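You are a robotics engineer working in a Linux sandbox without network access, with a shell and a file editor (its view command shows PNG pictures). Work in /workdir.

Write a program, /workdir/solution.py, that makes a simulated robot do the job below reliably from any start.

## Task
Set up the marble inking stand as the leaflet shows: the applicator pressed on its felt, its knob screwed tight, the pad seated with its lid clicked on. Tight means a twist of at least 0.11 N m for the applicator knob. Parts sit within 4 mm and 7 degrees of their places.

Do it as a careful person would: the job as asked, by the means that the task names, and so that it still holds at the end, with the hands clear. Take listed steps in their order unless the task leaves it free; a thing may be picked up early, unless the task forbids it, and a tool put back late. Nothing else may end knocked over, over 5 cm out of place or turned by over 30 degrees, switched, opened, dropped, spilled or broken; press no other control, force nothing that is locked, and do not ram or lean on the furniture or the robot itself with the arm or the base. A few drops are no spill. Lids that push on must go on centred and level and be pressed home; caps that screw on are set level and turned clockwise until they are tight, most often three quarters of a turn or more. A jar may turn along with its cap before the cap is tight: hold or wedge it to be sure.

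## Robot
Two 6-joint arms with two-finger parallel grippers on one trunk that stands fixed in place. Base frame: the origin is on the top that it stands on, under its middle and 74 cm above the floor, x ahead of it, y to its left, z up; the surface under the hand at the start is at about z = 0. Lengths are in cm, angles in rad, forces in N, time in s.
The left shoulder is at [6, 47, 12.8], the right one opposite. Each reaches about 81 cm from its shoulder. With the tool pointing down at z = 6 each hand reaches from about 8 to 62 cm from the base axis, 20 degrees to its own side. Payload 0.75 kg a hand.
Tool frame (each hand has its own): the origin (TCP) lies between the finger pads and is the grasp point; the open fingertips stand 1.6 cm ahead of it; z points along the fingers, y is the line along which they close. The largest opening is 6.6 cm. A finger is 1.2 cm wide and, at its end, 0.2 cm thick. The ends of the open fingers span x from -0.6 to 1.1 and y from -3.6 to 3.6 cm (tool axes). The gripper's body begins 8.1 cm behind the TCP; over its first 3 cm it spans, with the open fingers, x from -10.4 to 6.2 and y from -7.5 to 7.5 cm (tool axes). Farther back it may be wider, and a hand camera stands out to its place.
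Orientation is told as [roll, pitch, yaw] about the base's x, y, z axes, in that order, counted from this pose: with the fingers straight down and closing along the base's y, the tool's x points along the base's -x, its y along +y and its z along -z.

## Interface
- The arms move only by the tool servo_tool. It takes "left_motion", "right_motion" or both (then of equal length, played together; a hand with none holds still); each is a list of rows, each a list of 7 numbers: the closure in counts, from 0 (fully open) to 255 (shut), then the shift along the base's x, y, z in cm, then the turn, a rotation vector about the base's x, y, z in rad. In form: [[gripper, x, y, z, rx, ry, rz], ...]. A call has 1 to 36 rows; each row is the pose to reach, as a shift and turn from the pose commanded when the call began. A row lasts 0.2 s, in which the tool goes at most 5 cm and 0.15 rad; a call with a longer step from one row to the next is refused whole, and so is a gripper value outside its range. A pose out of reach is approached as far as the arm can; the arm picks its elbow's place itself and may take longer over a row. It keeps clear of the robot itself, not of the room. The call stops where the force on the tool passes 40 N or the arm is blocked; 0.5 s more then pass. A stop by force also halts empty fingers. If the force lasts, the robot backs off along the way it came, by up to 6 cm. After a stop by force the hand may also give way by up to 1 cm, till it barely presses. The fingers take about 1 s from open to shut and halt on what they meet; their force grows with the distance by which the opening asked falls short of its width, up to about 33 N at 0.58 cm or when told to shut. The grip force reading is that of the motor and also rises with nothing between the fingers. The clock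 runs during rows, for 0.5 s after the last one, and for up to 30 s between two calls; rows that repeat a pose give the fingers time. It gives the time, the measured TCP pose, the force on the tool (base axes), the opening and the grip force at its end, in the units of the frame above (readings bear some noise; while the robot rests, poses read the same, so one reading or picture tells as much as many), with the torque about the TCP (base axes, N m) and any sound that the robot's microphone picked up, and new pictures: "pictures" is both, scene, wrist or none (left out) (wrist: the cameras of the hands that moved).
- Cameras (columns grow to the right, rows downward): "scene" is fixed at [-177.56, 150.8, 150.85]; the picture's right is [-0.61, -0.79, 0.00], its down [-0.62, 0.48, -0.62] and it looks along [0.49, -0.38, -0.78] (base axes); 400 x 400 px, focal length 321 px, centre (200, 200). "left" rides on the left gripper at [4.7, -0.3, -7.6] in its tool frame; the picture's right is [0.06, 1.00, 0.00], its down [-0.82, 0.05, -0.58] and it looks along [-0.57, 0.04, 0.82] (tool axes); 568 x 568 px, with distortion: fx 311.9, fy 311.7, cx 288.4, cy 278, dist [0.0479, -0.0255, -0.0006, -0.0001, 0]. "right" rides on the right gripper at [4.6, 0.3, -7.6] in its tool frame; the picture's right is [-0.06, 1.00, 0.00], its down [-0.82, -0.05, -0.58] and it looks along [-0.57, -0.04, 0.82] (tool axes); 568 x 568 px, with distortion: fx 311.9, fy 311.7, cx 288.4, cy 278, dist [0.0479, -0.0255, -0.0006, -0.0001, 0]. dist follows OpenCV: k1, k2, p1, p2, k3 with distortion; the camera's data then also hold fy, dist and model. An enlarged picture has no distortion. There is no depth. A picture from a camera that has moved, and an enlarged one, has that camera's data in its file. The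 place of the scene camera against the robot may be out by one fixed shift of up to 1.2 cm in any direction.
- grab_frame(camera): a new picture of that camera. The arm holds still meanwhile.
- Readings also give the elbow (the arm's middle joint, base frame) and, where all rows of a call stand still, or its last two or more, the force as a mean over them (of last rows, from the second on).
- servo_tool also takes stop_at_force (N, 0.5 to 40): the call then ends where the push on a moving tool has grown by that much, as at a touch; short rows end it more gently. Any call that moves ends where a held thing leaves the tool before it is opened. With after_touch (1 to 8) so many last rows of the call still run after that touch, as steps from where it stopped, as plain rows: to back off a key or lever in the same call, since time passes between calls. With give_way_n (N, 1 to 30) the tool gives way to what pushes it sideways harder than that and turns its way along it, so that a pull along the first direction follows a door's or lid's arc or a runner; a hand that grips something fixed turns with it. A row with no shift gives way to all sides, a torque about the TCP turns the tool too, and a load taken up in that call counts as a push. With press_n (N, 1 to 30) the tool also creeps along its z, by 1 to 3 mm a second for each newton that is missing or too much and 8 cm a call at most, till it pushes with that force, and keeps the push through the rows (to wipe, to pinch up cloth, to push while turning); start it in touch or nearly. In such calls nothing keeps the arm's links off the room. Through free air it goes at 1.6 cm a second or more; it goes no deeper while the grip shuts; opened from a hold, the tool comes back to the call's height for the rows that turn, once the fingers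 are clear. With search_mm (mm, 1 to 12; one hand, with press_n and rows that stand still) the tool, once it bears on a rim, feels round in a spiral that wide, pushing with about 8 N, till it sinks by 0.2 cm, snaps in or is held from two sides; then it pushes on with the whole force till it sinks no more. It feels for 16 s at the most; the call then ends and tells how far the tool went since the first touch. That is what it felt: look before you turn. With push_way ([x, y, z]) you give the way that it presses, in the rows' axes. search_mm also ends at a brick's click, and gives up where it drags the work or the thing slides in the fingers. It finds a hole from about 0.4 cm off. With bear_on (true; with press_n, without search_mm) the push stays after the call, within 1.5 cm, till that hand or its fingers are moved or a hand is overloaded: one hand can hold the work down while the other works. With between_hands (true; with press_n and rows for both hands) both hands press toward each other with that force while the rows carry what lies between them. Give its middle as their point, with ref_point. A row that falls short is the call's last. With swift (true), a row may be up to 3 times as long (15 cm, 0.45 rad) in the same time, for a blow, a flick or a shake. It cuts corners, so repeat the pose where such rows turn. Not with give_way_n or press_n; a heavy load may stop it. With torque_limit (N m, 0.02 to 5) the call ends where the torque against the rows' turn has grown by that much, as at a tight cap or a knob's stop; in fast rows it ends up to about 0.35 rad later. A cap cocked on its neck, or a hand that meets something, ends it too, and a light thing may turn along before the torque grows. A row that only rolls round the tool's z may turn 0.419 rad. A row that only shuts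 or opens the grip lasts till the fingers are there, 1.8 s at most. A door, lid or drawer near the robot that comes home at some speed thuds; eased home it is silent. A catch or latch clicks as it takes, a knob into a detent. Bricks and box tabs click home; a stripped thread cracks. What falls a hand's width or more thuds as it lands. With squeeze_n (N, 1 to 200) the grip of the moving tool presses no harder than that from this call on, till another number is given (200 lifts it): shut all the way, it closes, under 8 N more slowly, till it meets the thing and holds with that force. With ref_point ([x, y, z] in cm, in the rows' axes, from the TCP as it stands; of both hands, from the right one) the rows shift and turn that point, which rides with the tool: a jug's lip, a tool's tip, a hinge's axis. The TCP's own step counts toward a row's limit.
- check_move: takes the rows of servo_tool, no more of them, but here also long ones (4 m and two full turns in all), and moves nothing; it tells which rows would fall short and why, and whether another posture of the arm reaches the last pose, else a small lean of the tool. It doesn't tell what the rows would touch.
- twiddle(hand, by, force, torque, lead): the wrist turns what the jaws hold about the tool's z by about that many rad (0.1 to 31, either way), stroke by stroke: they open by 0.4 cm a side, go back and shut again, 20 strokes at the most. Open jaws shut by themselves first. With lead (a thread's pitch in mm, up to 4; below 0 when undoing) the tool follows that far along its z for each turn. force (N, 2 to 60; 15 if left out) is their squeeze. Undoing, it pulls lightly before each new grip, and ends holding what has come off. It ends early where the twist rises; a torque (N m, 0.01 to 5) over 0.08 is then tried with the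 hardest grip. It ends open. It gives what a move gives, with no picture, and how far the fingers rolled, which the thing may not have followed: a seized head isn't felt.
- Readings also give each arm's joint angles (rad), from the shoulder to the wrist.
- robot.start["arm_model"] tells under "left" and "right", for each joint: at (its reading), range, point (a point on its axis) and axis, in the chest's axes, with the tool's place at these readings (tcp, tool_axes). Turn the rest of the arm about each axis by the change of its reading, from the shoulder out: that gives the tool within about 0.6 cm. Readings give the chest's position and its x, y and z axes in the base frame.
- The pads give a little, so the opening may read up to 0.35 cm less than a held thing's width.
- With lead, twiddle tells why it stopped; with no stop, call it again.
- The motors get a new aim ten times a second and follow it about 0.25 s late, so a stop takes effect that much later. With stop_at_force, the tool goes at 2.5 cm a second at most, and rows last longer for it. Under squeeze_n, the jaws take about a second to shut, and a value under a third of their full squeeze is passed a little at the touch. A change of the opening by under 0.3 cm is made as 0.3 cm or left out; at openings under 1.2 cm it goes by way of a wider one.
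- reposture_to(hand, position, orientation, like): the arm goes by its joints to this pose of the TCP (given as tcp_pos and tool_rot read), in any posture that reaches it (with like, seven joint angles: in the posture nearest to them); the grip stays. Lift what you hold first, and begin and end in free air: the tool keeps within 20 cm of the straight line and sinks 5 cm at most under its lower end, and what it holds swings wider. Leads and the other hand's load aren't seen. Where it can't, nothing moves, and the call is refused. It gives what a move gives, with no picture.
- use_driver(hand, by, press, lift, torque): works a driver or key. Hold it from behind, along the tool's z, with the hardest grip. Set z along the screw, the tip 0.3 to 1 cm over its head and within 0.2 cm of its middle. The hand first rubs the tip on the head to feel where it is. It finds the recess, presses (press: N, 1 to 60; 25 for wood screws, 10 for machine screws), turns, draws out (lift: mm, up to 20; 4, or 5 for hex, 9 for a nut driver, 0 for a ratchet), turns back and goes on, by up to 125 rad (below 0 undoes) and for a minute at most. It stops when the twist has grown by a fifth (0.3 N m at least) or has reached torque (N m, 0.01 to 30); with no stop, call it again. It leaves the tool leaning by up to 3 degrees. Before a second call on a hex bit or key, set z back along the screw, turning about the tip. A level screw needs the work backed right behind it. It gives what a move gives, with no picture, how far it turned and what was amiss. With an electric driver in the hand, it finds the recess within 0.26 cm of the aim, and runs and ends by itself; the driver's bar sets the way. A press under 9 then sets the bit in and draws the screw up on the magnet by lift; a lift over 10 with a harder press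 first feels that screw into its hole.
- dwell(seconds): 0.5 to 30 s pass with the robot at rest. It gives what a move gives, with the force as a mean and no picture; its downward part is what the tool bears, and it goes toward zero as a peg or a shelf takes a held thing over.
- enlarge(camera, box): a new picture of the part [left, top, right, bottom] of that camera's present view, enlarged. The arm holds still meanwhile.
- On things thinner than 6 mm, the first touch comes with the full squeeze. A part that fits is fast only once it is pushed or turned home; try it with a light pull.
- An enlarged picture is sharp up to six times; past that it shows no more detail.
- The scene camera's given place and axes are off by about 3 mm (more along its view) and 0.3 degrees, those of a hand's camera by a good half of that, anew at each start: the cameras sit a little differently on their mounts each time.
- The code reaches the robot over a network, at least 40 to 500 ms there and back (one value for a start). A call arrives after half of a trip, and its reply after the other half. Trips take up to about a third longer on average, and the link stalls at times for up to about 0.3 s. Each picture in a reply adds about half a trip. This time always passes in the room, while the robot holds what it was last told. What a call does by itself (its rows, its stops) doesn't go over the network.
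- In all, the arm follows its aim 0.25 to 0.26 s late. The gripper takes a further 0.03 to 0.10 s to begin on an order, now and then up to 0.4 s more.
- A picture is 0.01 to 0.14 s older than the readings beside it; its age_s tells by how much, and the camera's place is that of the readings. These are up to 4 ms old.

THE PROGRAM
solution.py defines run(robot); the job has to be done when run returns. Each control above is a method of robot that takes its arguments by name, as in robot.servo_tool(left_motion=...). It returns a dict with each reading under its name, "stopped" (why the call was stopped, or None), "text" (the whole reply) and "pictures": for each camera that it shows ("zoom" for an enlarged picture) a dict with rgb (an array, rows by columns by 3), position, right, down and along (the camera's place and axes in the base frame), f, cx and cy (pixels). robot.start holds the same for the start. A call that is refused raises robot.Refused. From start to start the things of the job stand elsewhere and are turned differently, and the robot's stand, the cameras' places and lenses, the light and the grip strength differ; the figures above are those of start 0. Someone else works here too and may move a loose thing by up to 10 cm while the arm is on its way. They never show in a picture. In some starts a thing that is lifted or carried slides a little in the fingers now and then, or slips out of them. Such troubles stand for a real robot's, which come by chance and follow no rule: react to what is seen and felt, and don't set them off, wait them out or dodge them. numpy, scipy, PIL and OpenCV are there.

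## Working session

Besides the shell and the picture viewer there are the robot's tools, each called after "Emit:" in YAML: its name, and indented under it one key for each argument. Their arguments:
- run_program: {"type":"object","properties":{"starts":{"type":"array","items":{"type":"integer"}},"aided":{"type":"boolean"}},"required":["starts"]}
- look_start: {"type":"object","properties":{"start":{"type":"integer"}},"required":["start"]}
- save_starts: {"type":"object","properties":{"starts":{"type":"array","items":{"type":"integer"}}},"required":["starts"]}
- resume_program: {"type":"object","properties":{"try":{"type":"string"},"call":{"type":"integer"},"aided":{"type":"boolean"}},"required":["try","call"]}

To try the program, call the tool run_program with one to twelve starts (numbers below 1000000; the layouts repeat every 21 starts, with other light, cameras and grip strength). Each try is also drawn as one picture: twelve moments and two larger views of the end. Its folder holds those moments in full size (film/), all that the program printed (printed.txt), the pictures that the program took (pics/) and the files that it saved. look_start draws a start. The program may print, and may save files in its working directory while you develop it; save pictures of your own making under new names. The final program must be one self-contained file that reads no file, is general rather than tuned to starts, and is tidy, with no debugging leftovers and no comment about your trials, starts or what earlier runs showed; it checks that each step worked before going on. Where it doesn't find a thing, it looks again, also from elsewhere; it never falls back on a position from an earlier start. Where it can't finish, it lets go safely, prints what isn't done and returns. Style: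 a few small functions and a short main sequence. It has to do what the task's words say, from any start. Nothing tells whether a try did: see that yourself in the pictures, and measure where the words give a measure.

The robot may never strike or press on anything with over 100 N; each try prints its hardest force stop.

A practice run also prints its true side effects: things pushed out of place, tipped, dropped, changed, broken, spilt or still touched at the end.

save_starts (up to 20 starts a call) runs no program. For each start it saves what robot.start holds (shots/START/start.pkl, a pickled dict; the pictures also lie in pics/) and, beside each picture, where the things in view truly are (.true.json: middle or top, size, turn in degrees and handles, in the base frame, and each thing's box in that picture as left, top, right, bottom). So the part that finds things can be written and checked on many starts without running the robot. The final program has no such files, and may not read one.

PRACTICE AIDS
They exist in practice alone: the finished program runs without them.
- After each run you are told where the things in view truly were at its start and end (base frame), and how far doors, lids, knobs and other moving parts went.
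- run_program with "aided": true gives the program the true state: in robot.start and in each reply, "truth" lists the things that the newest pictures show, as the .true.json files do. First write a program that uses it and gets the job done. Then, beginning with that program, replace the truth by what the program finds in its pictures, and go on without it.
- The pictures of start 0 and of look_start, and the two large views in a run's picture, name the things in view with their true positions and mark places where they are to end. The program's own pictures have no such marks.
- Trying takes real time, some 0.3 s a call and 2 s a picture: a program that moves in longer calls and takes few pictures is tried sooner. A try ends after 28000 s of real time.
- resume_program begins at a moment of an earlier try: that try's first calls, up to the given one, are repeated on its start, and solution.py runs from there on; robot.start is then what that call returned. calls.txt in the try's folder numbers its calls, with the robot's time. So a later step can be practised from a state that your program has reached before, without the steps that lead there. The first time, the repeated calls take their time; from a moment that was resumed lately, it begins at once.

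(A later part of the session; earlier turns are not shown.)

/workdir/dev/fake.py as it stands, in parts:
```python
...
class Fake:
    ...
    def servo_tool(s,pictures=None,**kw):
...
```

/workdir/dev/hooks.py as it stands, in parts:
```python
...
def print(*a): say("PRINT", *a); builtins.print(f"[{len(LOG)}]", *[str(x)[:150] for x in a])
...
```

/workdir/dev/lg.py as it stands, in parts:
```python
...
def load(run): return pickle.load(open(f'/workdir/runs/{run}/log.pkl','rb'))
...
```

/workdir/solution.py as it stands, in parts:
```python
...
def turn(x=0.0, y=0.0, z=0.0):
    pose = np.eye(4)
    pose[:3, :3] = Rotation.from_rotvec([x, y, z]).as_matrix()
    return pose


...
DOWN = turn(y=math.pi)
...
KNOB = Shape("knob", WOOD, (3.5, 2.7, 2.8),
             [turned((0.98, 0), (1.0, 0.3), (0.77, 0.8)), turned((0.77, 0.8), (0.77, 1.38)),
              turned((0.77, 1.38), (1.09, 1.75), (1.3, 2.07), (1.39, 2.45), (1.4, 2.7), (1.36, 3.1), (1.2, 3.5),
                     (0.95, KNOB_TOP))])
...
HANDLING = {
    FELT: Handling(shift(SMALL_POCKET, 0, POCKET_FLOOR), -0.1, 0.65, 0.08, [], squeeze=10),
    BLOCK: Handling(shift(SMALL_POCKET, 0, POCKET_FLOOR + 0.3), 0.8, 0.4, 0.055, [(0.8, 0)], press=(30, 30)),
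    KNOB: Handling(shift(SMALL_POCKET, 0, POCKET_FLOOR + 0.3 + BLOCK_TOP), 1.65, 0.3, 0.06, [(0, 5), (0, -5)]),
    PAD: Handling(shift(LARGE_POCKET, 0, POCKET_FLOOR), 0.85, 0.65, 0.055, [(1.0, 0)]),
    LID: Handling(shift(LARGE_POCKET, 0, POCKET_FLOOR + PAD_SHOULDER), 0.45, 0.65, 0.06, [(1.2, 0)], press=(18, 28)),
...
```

View /tmp/m.png

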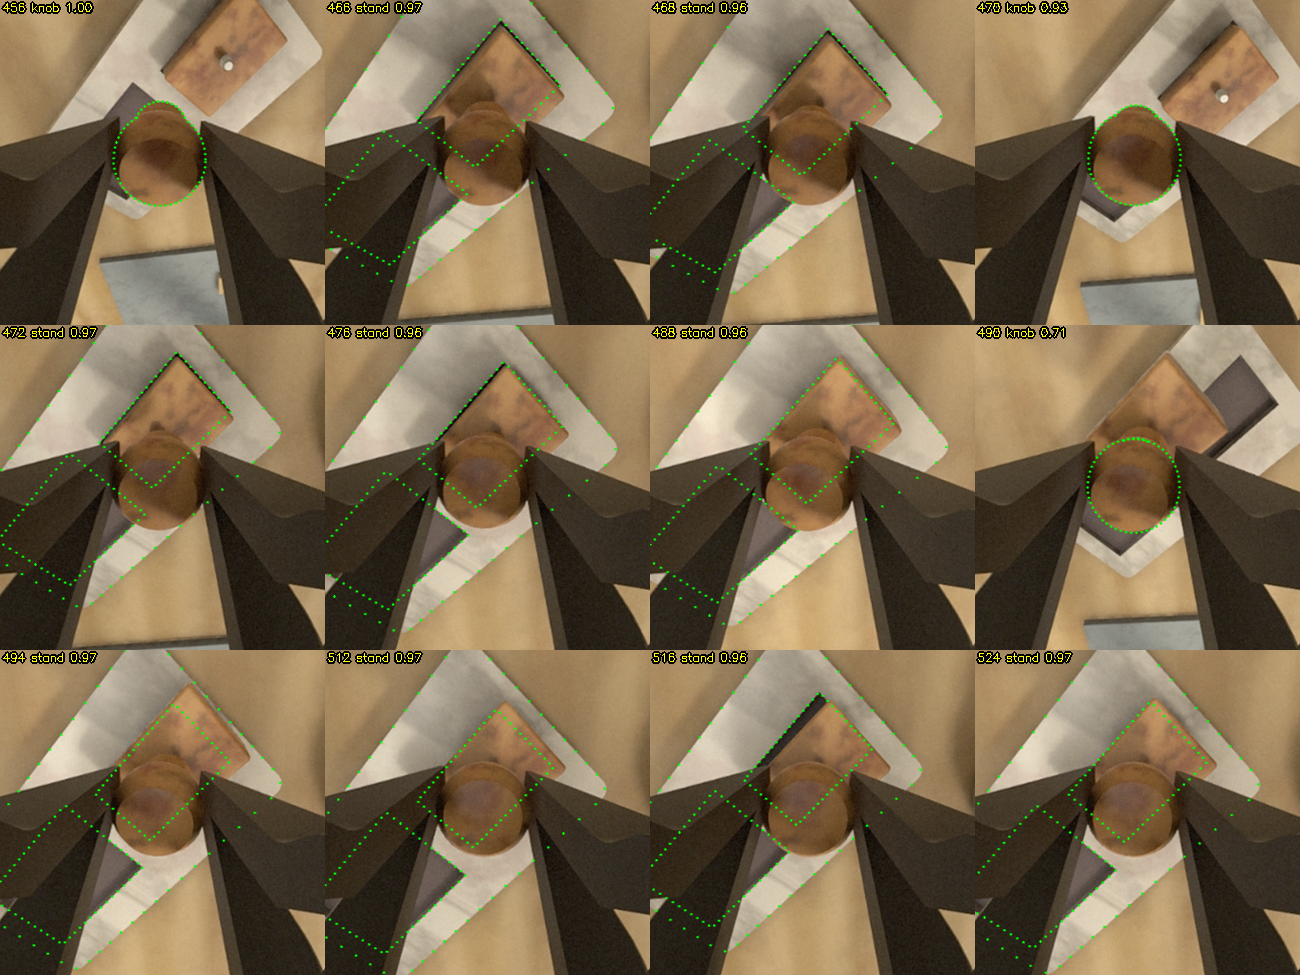

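```bash
cd /workdir; cat > /tmp/t2.py <<'E'
import pickle,os,numpy as np
np.set_printoptions(precision=1,suppress=True,linewidth=200)
for run in sorted(os.listdir('runs')):
    f=f'runs/{run}/events.pkl'
    if run[:3]<'022' or not os.path.exists(f): continue
    E=pickle.load(open(f,'rb')); L=None
    for i,e in enumerate(E):
        if e['shape']=='knob' and e['kind']=='insert':
            if L is None: L=pickle.load(open(f'runs/{run}/log.pkl','rb'))
            r=L[e['n']-2]; side=L[e['n']-1]['side']; h=E[i-1]
            print(run,e['n'],'hover',h['est'][:3],h['truth'] is not None and h['truth'][[0,1,2,4]],'| in',e['est'][:3],e['truth'] is not None and e['truth'][[0,1,2,4]],'F',r[side+'_wrist_force'][2],r.get('heard'))
E
python3 /tmp/t2.py; python3 dev/show.py 032_start18 476 478 480 486 488 size=260 crop=284,250,170 cols=5 raw=1
```

```text
022_start1 184 hover [ 0.1 -0.  12.7] [ 1.   0.  12.5  0. ] | in [-0.2  0.3  6.6] [0.  0.  6.5 0. ] F 7.3 None
022_start4 135 hover [-0.1  0.6 12.5] [ 0.5  0.1 12.5  1. ] | in [-0.7 -0.5  6.8] [-0.8 -0.5  6.5  1. ] F 7.9 None
022_start6 137 hover [ 0.  -0.6 12. ] [-0.9 -2.  10.5  0. ] | in [-0.4 -0.8  8.3] [-0.9 -2.   6.5  1. ] F 13.8 None
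022_start6 151 hover [ 0.  -0.5 12.7] [-0.2 -0.1 12.5  5. ] | in [-1.2 -3.  12.3] [-1.2 -2.9 11.5  4. ] F 16.8 None
022_start6 161 hover [-0.  -0.4 11.7] [-0.2 -0.1 11.5  3. ] | in [-0.5 -1.3  9.8] [-0.5 -1.   9.5  2. ] F 16.7 None
022_start6 173 hover [-0.2 -0.1 11.8] [ 0.2  0.8 11.5  1. ] | in [-0.3 -0.6  6.8] [-0.2 -0.1  6.5  1. ] F 10.5 None
022_start7 204 hover [-0.1  0.3 11.9] [ 0.2  0.8 12.5  1. ] | in [-0.1  0.6  6.4] [0.2 0.8 6.5 1. ] F 3.9 None
022_start9 138 hover [ 0.5  0.  11.4] [ 0.1  1.  11.5  0. ] | in [ 0.8 -0.2  6.4] [0.1 1.  6.5 0. ] F 9.7 None
023_start3 245 hover [ 0.3  0.1 12.5] [ 0.8 -0.1 12.5  1. ] | in [0.1 0.3 6.9] [ 0.8 -0.1  6.5  1. ] F 2.9 None
029_start0 183 hover [-1.   0.3 12.1] [-1.1  0.9 11.5  0. ] | in [-0.9  0.3  6.5] [-1.1  0.9  6.5  0. ] F 7.4 None
029_start1 161 hover [ 0.1  0.9 14.1] [ 0.   1.  14.5  1. ] | in [2.  1.3 9.1] [2.  1.  8.5 2. ] F 9.7 None
029_start1 169 hover [ 0.1  0.6 12.6] [ 0.   0.  12.5  1. ] | in [0.8 0.7 6.5] [0.  0.  6.5 1. ] F 8.5 None
029_start3 187 hover [ 0.4 -0.4 10.6] [-0.  -0.7 10.5  1. ] | in [0.8 0.5 6.7] [ 0.8 -0.1  6.5  0. ] F 8.8 None
029_start5 182 hover [-0.2  0.4 13. ] [ 0.5 -1.  13.5  0. ] | in [-0.1  1.2  5.5] [ 0.2 -0.   6.5  0. ] F 4.8 None
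029_start6 158 hover [-0.4 -0.9 12. ] [ 0.2 -0.8 11.5  1. ] | in [-0.8 -1.2  6.4] [-1.1 -1.4  6.5  0. ] F 8.0 None
029_start9 178 hover [-0.  -0.6 11.7] [-0.4 -0.1 11.5  1. ] | in [ 1.4 -1.6  9.1] [ 0.3 -0.8  8.5  1. ] F 12.1 None
029_start9 188 hover [ 0.2  0.4 12.2] [-1.1  0.6 12.5  2. ] | in [ 1.4 -0.2  6.9] [ 1.  -0.1  6.5  2. ] F 7.9 None
031_start10 158 hover [ 0.8  0.3 12.5] [ 0.6 -0.1 12.5  1. ] | in [1.1 0.7 6.5] [ 0.6 -0.1  6.5  0. ] F 7.6 None
031_start11 148 hover [-0.3 -0.6 13.6] [-1.2 -0.5 13.5  1. ] | in [ 0.1 -0.4  6.4] [-1.2 -0.5  6.5  0. ] F 6.9 None
031_start12 164 hover [ 0.5  0.2 11.3] [ 1.   0.  11.5  1. ] | in [-0.1  0.5  7.1] [0.  0.  6.5 1. ] F 4.3 None
031_start13 145 hover [-0.3  0.7 11.6] [-0.4  0.3 11.5  1. ] | in [-0.1  1.5  6.6] [-0.7  1.6  6.5  1. ] F 9.6 None
031_start14 184 hover [ 0.1 -0.5 11. ] [ 0.   0.  10.5  0. ] | in [ 0.  -0.9  6.5] [0.  0.  6.5 0. ] F 9.3 None
031_start15 207 hover [-0.4 -0.2 13.6] [-1.4  0.1 13.5  0. ] | in [-0.1 -0.8  6.2] [-1.3 -0.9  6.5  0. ] F 6.3 None
031_start2 181 hover [ 0.3  0.3 12.1] [ 1.5  0.5 12.5  3. ] | in [-1.1 -0.2  8.4] [0.1 0.3 8.5 3. ] F 11.3 None
031_start2 189 hover [ 0.6  0.1 11.8] [ 0.1  0.3 12.5  1. ] | in [-0.8  0.1  6. ] [-0.7  0.8  6.5  0. ] F 9.0 None
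031_start8 136 hover [ 0.2 -0.4 12.2] [-0.3 -0.5 11.5  1. ] | in [ 0.  -0.6  6.9] [-0.3 -0.5  6.5  0. ] F 6.8 None
032_start17 287 hover [-0.3  0.6 11.2] [-1.4  1.5 10.5  1. ] | in [0.9 1.5 6.5] [-0.5  1.9  6.5  0. ] F 9.4 None
032_start18 350 hover [-0.6  0.2 12.2] [ -2.9   2.7  23.5 163. ] | in [-0.5  0.3  4.4] [ -2.9   2.7  15.5 163. ] F 2.3 None
032_start18 468 hover [ 0.3  0.2 12.1] [ 1.  -1.9 11.5  3. ] | in [-1.2 -2.5  8.8] [-0.1 -4.8  8.5  5. ] F 9.2 None
032_start18 476 hover [-0.6 -0.2 12.8] [ 0.3 -1.2 11.5  4. ] | in [-0.8 -2.1  9.1] [ 0.4 -2.7  7.5  4. ] F 5.6 None
032_start18 488 hover [-0.1 -0.4 12. ] [ 0.3 -1.2 12.5  2. ] | in [ 1.9 -2.2  9.4] [ 1.8 -2.5 10.5  6. ] F 11.9 None
032_start18 512 hover [ 0.  -0.3 13.1] [-1.9 -0.7 14.5  5. ] | in [-3.8 -2.4 11.6] [-4.6 -2.4 13.5  1. ] F 8.9 None
032_start18 524 hover [ 0.1 -0.3 12.8] [-0.5 -0.6 15.5  2. ] | in [-1.2 -1.8 10.4] [-1.8 -2.1 12.5  2. ] F 9.0 None
032_start19 284 hover [-0.6 -0.2 12. ] [-1.8  0.4 11.5  2. ] | in [0.7 0.9 7. ] [-0.8  0.9  6.5  1. ] F 8.6 None
032_start22 234 hover [-0.3  0.2 14.2] [-1.   0.  13.5  1. ] | in [0.9 0.4 6.7] [0.  0.  6.5 0. ] F 6.3 None
032_start4 297 hover [ 0.1 -0.3 11.9] [-0.8  0.2 11.5  0. ] | in [ 0.4 -0.2  6.4] [ 0.2 -0.1  6.5  0. ] F 8.4 None
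```

View /tmp/m.png

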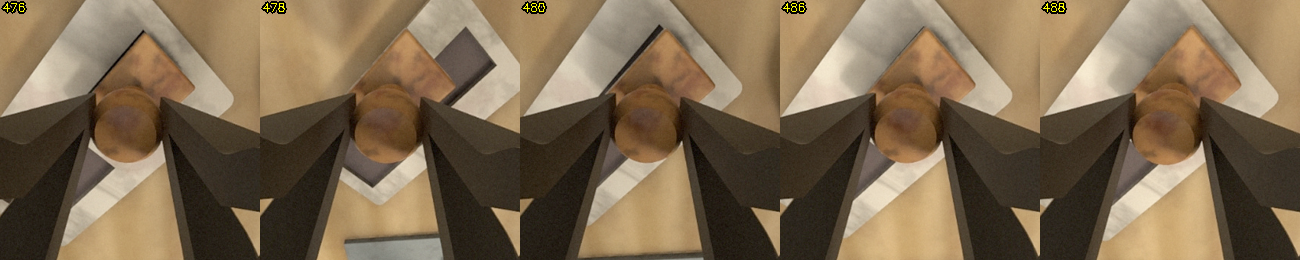

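```bash
cd /workdir
cat > /tmp/exp.py <<'E'
def run(robot):
    r = robot.start
    name = min(("left", "right"), key=lambda s: r[s + "_gripper_width"])
    def state(tag):
        g = robot.grab_frame(camera=name); T = {t["name"].split()[-1]: t for t in g["truth"]}
        k, s = T["knob"], T["stand"]
        p = turn(z=-math.radians(s['yaw']))[:3, :3] @ (np.array(k['centre']) - [*s['centre'][:2], 0]); p[2] -= 1.9
        builtins.print(tag, np.round((p - HANDLING[KNOB].seat[:3, 3]) * 10, 1), k["tilt"], "blk", T.get("block", {}).get("centre"), T.get("block", {}).get("tilt"), "st", s["centre"][:2], s["yaw"], "F", r[name + "_wrist_force"], "z", r[name + "_tcp_pos"][2])
    axis = (Rotation.from_euler("xyz", r[name + "_tool_rot"]).as_matrix() @ DOWN[:3, :3])[:, 2]
    state("start")
    for k in range(3):
        angles = [0.15, 0.3, 0.45, 0.6, 0.45, 0.3, 0.15, 0, 0]
        r = robot.servo_tool(**{name + "_motion": [[255, 0, 0, -0.1 * i / 8, *(a * axis)] for i, a in enumerate(angles)]}, pictures="none")
        state(f"twist{k}")
E
python3 - <<'E'
import glob
t=''.join(open(f).read() for f in sorted(glob.glob('/workdir/src/*.py')))+'\nimport builtins\n'+open('/tmp/exp.py').read()
open('/workdir/solution.py','w').write(t)
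E
sed -n '467,469p;475,477p' runs/032_start18/calls.txt | cut -c1-100
```

```text
467 967.3 s servo_tool
468 967.5 s grab_frame
469 970.4 s servo_tool
475 980.2 s servo_tool
476 980.5 s grab_frame
477 983.3 s servo_tool
```

Emit:
resume_program:
  try: "032_start18"
  call: 467
  aided: true

```text
start 18: the program ran to its end; ended at 977 s after 7 calls; force stops 0; side effects: stand knob is still touched; picture: runs/033_start18/film.png
truly, at the start (base frame, cm): marble inking stand middle [18.8, 0.0, 1.1], turned 41.0 degrees; applicator block middle [1.5, 26.0, 1.5], turned 71.0 degrees; small solvent pad middle [10.6, -19.6, 2.0], turned 18.0 degrees; applicator parts board middle [18.7, 26.4, 0.8], turned -92.0 degrees; craft foil roll middle [68.0, -53.0, 7.5], turned 90.0 degrees; solvent pad board middle [17.8, -24.8, 0.4], turned -62.0 degrees; blank tag carton middle [67.0, 48.0, 3.0], turned -98.0 degrees
truly, at the end (base frame, cm): marble inking stand middle [18.4, 0.1, 1.1], turned 40.0 degrees; white blending felt middle [14.9, -3.1, 1.5], turned 41.0 degrees; applicator block middle [14.9, -2.9, 3.2], turned -139.0 degrees; small solvent pad middle [10.6, -19.6, 2.0], turned 18.0 degrees; applicator knob middle [15.0, -3.2, 6.3], turned -65.0 degrees; solvent pad lid middle [28.1, -15.6, 0.7], turned 131.0 degrees; solvent pad board middle [17.8, -24.8, 0.4], turned -62.0 degrees; applicator parts board middle [18.7, 26.4, 0.8], turned -92.0 degrees; inking leaflet middle [47.2, 2.2, 13.3], turned -92.0 degrees; tile frame middle [38.7, -1.0, -30.1], turned -90.0 degrees
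start [-0.1 -4.8  8.5] 5 blk [14.9, -2.9, 3.2] 0 st [18.4, 0.1] 40.0 F [0.4, -5.5, 10.0] z 7.64
twist0 [-0.3 -3.4  6.5] 10 blk [14.9, -2.9, 3.2] 0 st [18.4, 0.1] 40.0 F [0.8, -5.2, 10.0] z 7.44
twist1 [-0.3 -3.4  6.5] 10 blk [14.9, -2.9, 3.2] 0 st [18.4, 0.1] 40.0 F [-0.1, 2.3, 6.6] z 7.44
twist2 [-0.3 -3.4  6.5] 10 blk [14.9, -2.9, 3.2] 0 st [18.4, 0.1] 40.0 F [-0.7, 2.5, 7.1] z 7.44
```

```bash
cd /workdir; python3 - <<'E'
import glob
e=open('/tmp/exp.py').read().replace("range(3)","range(1)")+'''    r = robot.servo_tool(**{name + "_motion": [[255, 0, 0, 0.3, 0, 0, 0]] * 3}, pictures="none"); state("eased")
    r = robot.servo_tool(**{name + "_motion": [[80, 0, 0, 0, 0, 0, 0]] * 3}, pictures="none"); state("open")
'''
open('/tmp/exp.py','w').write(e)
t=''.join(open(f).read() for f in sorted(glob.glob('/workdir/src/*.py')))+'\nimport builtins\n'+e
open('/workdir/solution.py','w').write(t)
E
```

```text
(no output)
```

Emit:
resume_program:
  try: "032_start18"
  call: 467
  aided: true

```text
start 18: the program ran to its end; ended at 975 s after 7 calls; force stops 0; side effects: none; picture: runs/034_start18/film.png
truly, at the start (base frame, cm): marble inking stand middle [18.8, 0.0, 1.1], turned 41.0 degrees; applicator block middle [1.5, 26.0, 1.5], turned 71.0 degrees; small solvent pad middle [10.6, -19.6, 2.0], turned 18.0 degrees; applicator parts board middle [18.7, 26.4, 0.8], turned -92.0 degrees; craft foil roll middle [68.0, -53.0, 7.5], turned 90.0 degrees; solvent pad board middle [17.8, -24.8, 0.4], turned -62.0 degrees; blank tag carton middle [67.0, 48.0, 3.0], turned -98.0 degrees
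truly, at the end (base frame, cm): marble inking stand middle [18.4, 0.1, 1.1], turned 40.0 degrees; white blending felt middle [14.9, -3.1, 1.6], turned 41.0 degrees; applicator block middle [14.9, -2.9, 3.2], turned -139.0 degrees; small solvent pad middle [10.6, -19.6, 2.0], turned 18.0 degrees; applicator knob middle [14.9, -2.9, 6.3], turned -67.0 degrees; solvent pad lid middle [28.1, -15.6, 0.7], turned 131.0 degrees; solvent pad board middle [17.8, -24.8, 0.4], turned -62.0 degrees; applicator parts board middle [18.7, 26.4, 0.8], turned -92.0 degrees; inking leaflet middle [47.2, 2.2, 13.3], turned -92.0 degrees; tile frame middle [38.7, -1.0, -30.1], turned -90.0 degrees
start [-0.1 -4.8  8.5] 5 blk [14.9, -2.9, 3.2] 0 st [18.4, 0.1] 40.0 F [0.4, -5.5, 10.0] z 7.64
twist0 [-0.3 -3.4  6.5] 10 blk [14.9, -2.9, 3.2] 0 st [18.4, 0.1] 40.0 F [0.8, -5.2, 10.0] z 7.44
eased [-0.3 -3.4  6.5] 10 blk [14.9, -2.9, 3.2] 0 st [18.4, 0.1] 40.0 F [0.3, -0.2, 5.0] z 7.45
open [ 0.9 -0.5  6.5] 0 blk [14.9, -2.9, 3.2] 0 st [18.4, 0.1] 40.0 F [-0.8, 3.3, 0.7] z 7.34
```

Emit:
resume_program:
  try: "032_start18"
  call: 475
  aided: true

```text
start 18: the program crashed; ended at 988 s after 7 calls; force stops 0; side effects: none; picture: runs/035_start18/film.png
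truly, at the start (base frame, cm): marble inking stand middle [18.8, 0.0, 1.1], turned 41.0 degrees; applicator block middle [1.5, 26.0, 1.5], turned 71.0 degrees; small solvent pad middle [10.6, -19.6, 2.0], turned 18.0 degrees; applicator parts board middle [18.7, 26.4, 0.8], turned -92.0 degrees; craft foil roll middle [68.0, -53.0, 7.5], turned 90.0 degrees; solvent pad board middle [17.8, -24.8, 0.4], turned -62.0 degrees; blank tag carton middle [67.0, 48.0, 3.0], turned -98.0 degrees
truly, at the end (base frame, cm): marble inking stand middle [18.4, 0.1, 1.1], turned 40.0 degrees; white blending felt middle [14.9, -3.1, 1.6], turned 41.0 degrees; applicator block middle [14.9, -2.9, 3.2], turned -139.0 degrees; small solvent pad middle [10.6, -19.6, 2.0], turned 18.0 degrees; solvent pad lid middle [28.1, -15.6, 0.7], turned 131.0 degrees; solvent pad board middle [17.8, -24.8, 0.4], turned -62.0 degrees; applicator parts board middle [18.7, 26.4, 0.8], turned -92.0 degrees; inking leaflet middle [47.2, 2.2, 13.3], turned -92.0 degrees; tile frame middle [38.7, -1.0, -30.1], turned -90.0 degrees
start [-0.4 -2.   8.5] 2 blk [14.9, -2.9, 3.2] 0 st [18.4, 0.1] 40.0 F [-0.4, -0.9, 7.3] z 7.78
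twist0 [-0.9 -4.2  8.5] 2 blk [14.9, -2.9, 3.2] 0 st [18.4, 0.1] 40.0 F [0.0, 0.8, 6.3] z 7.76
eased [-0.9 -4.2  8.5] 2 blk [14.9, -2.9, 3.2] 0 st [18.4, 0.1] 40.0 F [0.5, 2.1, 5.4] z 7.76
Traceback (most recent call last):
  File "solution.py", line 1170, in run
    r = robot.servo_tool(**{name + "_motion": [[80, 0, 0, 0, 0, 0, 0]] * 3}, pictures="none"); state("open")
                                                                                               ~~~~~^^^^^^^^
  File "solution.py", line 1160, in state
    k, s = T["knob"], T["stand"]
           ~^^^^^^^^
KeyError: 'knob'
```

Emit:
resume_program:
  try: "029_start1"
  call: 160
  aided: true

```text
start 1: the program ran to its end; ended at 304 s after 7 calls; force stops 0; side effects: none; picture: runs/036_start1/film.png
truly, at the start (base frame, cm): marble inking stand middle [21.2, 0.2, 1.1], turned -90.0 degrees; applicator block middle [2.0, 23.7, 1.5], turned -114.0 degrees; small solvent pad middle [5.1, -19.2, 1.9], turned 155.0 degrees; solvent pad lid middle [21.4, -22.0, 1.5], turned -151.0 degrees; craft foil roll middle [68.0, -53.0, 7.5], turned 90.0 degrees; applicator parts board middle [17.5, 21.0, 0.8], turned -89.0 degrees; solvent pad board middle [13.4, -27.0, 0.4], turned -98.0 degrees
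truly, at the end (base frame, cm): marble inking stand middle [21.2, 0.2, 1.1], turned -90.0 degrees; applicator block middle [21.2, 5.0, 3.3], turned -90.0 degrees; small solvent pad middle [5.1, -19.2, 1.9], turned 155.0 degrees; applicator knob middle [21.2, 4.8, 6.4], turned -143.0 degrees; solvent pad lid middle [21.4, -22.0, 1.5], turned -151.0 degrees; applicator parts board middle [17.5, 21.0, 0.8], turned -89.0 degrees; solvent pad board middle [13.4, -27.0, 0.4], turned -98.0 degrees; inking leaflet middle [49.0, 1.3, 13.3], turned -96.0 degrees
start [2.  1.  8.5] 2 blk [21.2, 5.0, 3.2] 0 st [21.2, 0.2] -90.0 F [0.3, -0.5, 9.6] z 7.27
twist0 [3.  1.  8.5] 2 blk [21.2, 4.9, 3.2] 0 st [21.2, 0.2] -90.0 F [0.5, -1.7, 8.5] z 7.26
eased [1.  0.  8.5] 3 blk [21.2, 5.0, 3.2] 0 st [21.2, 0.2] -90.0 F [-1.1, 4.3, 0.5] z 7.26
open [1.  0.  7.5] 3 blk [21.2, 5.0, 3.3] 3 st [21.2, 0.2] -90.0 F [0.6, -1.2, 2.7] z 7.12
```

Emit:
resume_program:
  try: "029_start9"
  call: 177
  aided: true

```text
start 9: the program ran to its end; ended at 426 s after 7 calls; force stops 0; side effects: none; picture: runs/037_start9/film.png
truly, at the start (base frame, cm): marble inking stand middle [16.7, 1.9, 1.1], turned -49.0 degrees; white blending felt middle [20.8, -20.1, 1.8], turned 83.0 degrees; applicator block middle [24.2, -29.8, 2.3], turned 11.0 degrees; small solvent pad middle [26.8, 27.1, 2.0], turned 158.0 degrees; solvent pad lid middle [26.9, 16.0, 1.5], turned -1.0 degrees; applicator parts board middle [16.1, -24.1, 0.8], turned 83.0 degrees; solvent pad board middle [18.3, 23.3, 0.4], turned 90.0 degrees
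truly, at the end (base frame, cm): marble inking stand middle [16.6, 1.3, 1.1], turned -46.0 degrees; white blending felt middle [13.3, 4.5, 1.6], turned -45.0 degrees; applicator block middle [13.3, 4.7, 3.2], turned 135.0 degrees; small solvent pad middle [26.8, 27.1, 2.0], turned 158.0 degrees; applicator knob middle [13.3, 4.6, 6.3], turned 152.0 degrees; solvent pad lid middle [26.9, 16.0, 1.5], turned -1.0 degrees; solvent pad board middle [18.3, 23.3, 0.4], turned 90.0 degrees; applicator parts board middle [16.1, -24.1, 0.8], turned 83.0 degrees; inking leaflet middle [-19.3, -1.4, 13.3], turned 86.0 degrees
start [ 0.3 -0.8  8.5] 1 blk [13.4, 4.7, 3.2] 0 st [16.6, 1.3] -46.0 F [-0.9, -1.0, 11.9] z 7.45
twist0 [ 1.  -0.1  6.5] 1 blk [13.3, 4.7, 3.2] 0 st [16.6, 1.3] -46.0 F [-0.3, 3.1, 9.6] z 7.19
eased [ 1.  -0.1  6.5] 1 blk [13.3, 4.7, 3.2] 0 st [16.6, 1.3] -46.0 F [0.1, 0.4, 5.2] z 7.2
open [ 0.3 -0.8  6.5] 0 blk [13.3, 4.7, 3.2] 0 st [16.6, 1.3] -46.0 F [-0.9, 3.0, 0.5] z 7.02
```

Emit:
resume_program:
  try: "031_start2"
  call: 180
  aided: true

```text
start 2: the program ran to its end; ended at 409 s after 7 calls; force stops 0; side effects: none; picture: runs/038_start2/film.png
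truly, at the start (base frame, cm): marble inking stand middle [20.0, -4.1, 1.1], turned -148.0 degrees; applicator block middle [25.6, 15.3, 2.1], turned 161.0 degrees; small solvent pad middle [5.2, -27.0, 1.8], turned -19.0 degrees; solvent pad lid middle [19.3, -19.3, 1.5], turned -29.0 degrees; inking leaflet middle [48.9, -6.0, 13.3], turned -110.0 degrees; applicator parts board middle [15.9, 25.7, 0.8], turned -86.0 degrees; solvent pad board middle [15.6, -25.8, 0.4], turned -94.0 degrees; blank tag carton middle [67.0, 48.0, 3.0], turned -98.0 degrees
truly, at the end (base frame, cm): marble inking stand middle [19.7, -3.7, 1.1], turned -146.0 degrees; white blending felt middle [23.6, -1.0, 1.6], turned -147.0 degrees; applicator block middle [23.6, -1.1, 3.2], turned 33.0 degrees; small solvent pad middle [5.2, -27.0, 1.8], turned -19.0 degrees; applicator knob middle [23.6, -1.1, 6.3], turned 174.0 degrees; solvent pad lid middle [19.3, -19.3, 1.5], turned -29.0 degrees; applicator parts board middle [15.9, 25.7, 0.8], turned -86.0 degrees; inking leaflet middle [48.9, -6.0, 13.3], turned -110.0 degrees; solvent pad board middle [15.6, -25.8, 0.4], turned -94.0 degrees; tile frame middle [38.7, -1.0, -30.1], turned -90.0 degrees
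start [0.1 0.3 8.5] 3 blk [23.7, -1.2, 3.2] 0 st [19.7, -3.7] -146.0 F [1.0, 2.2, 11.0] z 7.38
twist0 [-0.1  1.6  6.5] 5 blk [23.6, -1.1, 3.2] 0 st [19.7, -3.7] -146.0 F [0.6, 1.4, 6.3] z 7.15
eased [0.4 2.5 6.5] 3 blk [23.6, -1.2, 3.3] 3 st [19.7, -3.7] -146.0 F [-0.7, -2.4, 3.2] z 7.12
open [0.1 0.3 6.5] 0 blk [23.6, -1.1, 3.2] 0 st [19.7, -3.7] -146.0 F [1.4, 3.1, 2.5] z 7.03
```

```bash
cd /workdir; python3 - <<'E'
import glob
e=open('/tmp/exp.py').read().split("    r = robot.servo_tool(**{name + \"_motion\": [[255, 0, 0, 0.3")[0]+'''    for k in range(4):
        r = robot.servo_tool(**{name + "_motion": [[255, 0, 0, -0.04 * a, *(a * axis)] for a in np.linspace(0.14, 1.12, 8)]}, pictures="none", torque_limit=0.1); state(f"stroke {r['stopped']} {r[name + '_moment']} {r.get('heard')}")
    r = robot.servo_tool(**{name + "_motion": [[80, 0, 0, 0, 0, 0, 0]] * 3}, pictures="none"); state("open")
'''
t=''.join(open(f).read() for f in sorted(glob.glob('/workdir/src/*.py')))+'\nimport builtins\n'+e
open('/workdir/solution.py','w').write(t)
E
cat dev/inject.py
```

```text
# ---------------------------------------------------------------- DEV: fault injection (drop each part once)
INJECT = {}
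_follow2 = Hand.follow
def _inject_follow(self, poses, **options):
    if not INJECT:
        r = np.random.default_rng(int(self.robot.start["pictures"]["scene"]["rgb"].sum()) + SALT)
        INJECT.update({name: int(r.integers(3, top)) for name, top in TOPS.items()})
        say("INJECT", INJECT)
    if self.load and self.closure == 255 and not options and self.holds:
        key = self.load.name + ("_top" if self.load is KNOB and lean(self.grasp @ DOWN) < 0.05 else "")
        if key in INJECT and INJECT[key] >= 0:
            k = INJECT[key]; INJECT[key] -= len(poses)
            if k < len(poses):
                if k: _follow2(self, poses[:k])
                rows = self.motion([within_reach(self.side, p) for p in poses[k:k + 3]])
                for row in rows[self.name + "_motion"]: row[0] = round(255 * (1 - min((self.width + 0.7) / WIDEST, 1)))
                self.reading = self.robot.servo_tool(**rows, pictures="none"); self.aim = self.pose
                self.reading = self.robot.servo_tool(**self.motion([self.aim]), pictures="none")
                say("DROPPED", key, "in", [f.name for f in traceback.extract_stack(limit=5)[:4] if f.name != "wrapped"], "at", f1(between(self.stand, self.pose @ self.held)[:3, 3]))
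                raise Trouble("injected drop")
    _follow2(self, poses, **options)
Hand.follow = _inject_follow
WATCHDOG = 1300
```

Emit:
resume_program:
  try: "032_start18"
  call: 467
  aided: true

```text
start 18: the program ran to its end; ended at 984 s after 13 calls; force stops 0; side effects: none; picture: runs/039_start18/film.png
truly, at the start (base frame, cm): marble inking stand middle [18.8, 0.0, 1.1], turned 41.0 degrees; applicator block middle [1.5, 26.0, 1.5], turned 71.0 degrees; small solvent pad middle [10.6, -19.6, 2.0], turned 18.0 degrees; applicator parts board middle [18.7, 26.4, 0.8], turned -92.0 degrees; craft foil roll middle [68.0, -53.0, 7.5], turned 90.0 degrees; solvent pad board middle [17.8, -24.8, 0.4], turned -62.0 degrees; blank tag carton middle [67.0, 48.0, 3.0], turned -98.0 degrees
truly, at the end (base frame, cm): marble inking stand middle [18.5, 0.1, 1.1], turned 40.0 degrees; white blending felt middle [14.9, -3.2, 1.6], turned 40.0 degrees; applicator block middle [14.9, -3.0, 3.2], turned -139.0 degrees; small solvent pad middle [10.6, -19.6, 2.0], turned 18.0 degrees; applicator knob middle [14.9, -3.0, 6.2], turned 40.0 degrees; solvent pad lid middle [28.1, -15.6, 0.7], turned 131.0 degrees; solvent pad board middle [17.8, -24.8, 0.4], turned -62.0 degrees; applicator parts board middle [18.7, 26.4, 0.8], turned -92.0 degrees; inking leaflet middle [47.2, 2.2, 13.3], turned -92.0 degrees; tile frame middle [38.7, -1.0, -30.1], turned -90.0 degrees
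start [-0.1 -4.8  8.5] 5 blk [14.9, -2.9, 3.2] 0 st [18.4, 0.1] 40.0 F [0.4, -5.5, 10.0] z 7.64
twist0 [-0.3 -3.4  6.5] 10 blk [14.9, -2.9, 3.2] 0 st [18.4, 0.1] 40.0 F [0.8, -5.2, 10.0] z 7.44
stroke None [0.0, 0.0, 0.0] None [-2.6 -1.5  6.5] 8 blk [15.0, -3.0, 3.2] 0 st [18.5, 0.1] 40.0 F [-1.4, 1.7, 9.5] z 7.42
stroke None [0.03, 0.16, 0.05] None [-1.1 -1.4  6.5] 1 blk [14.9, -3.0, 3.3] 1 st [18.5, 0.1] 40.0 F [-1.2, 4.9, 6.1] z 7.36
stroke None [-0.15, 0.09, 0.04] None [-1.1 -1.4  6.5] 1 blk [14.9, -3.1, 3.2] 1 st [18.5, 0.1] 40.0 F [-1.8, 8.3, 4.7] z 7.26
stroke None [-0.03, 0.0, 0.02] None [-1.1 -1.4  5.5] 0 blk [14.9, -3.1, 3.2] 0 st [18.5, 0.1] 40.0 F [-1.4, 5.3, 7.6] z 7.18
open [-0.5 -0.6  5.5] 0 blk [14.9, -3.0, 3.2] 0 st [18.5, 0.1] 40.0 F [-0.9, 3.4, 1.3] z 6.9
```

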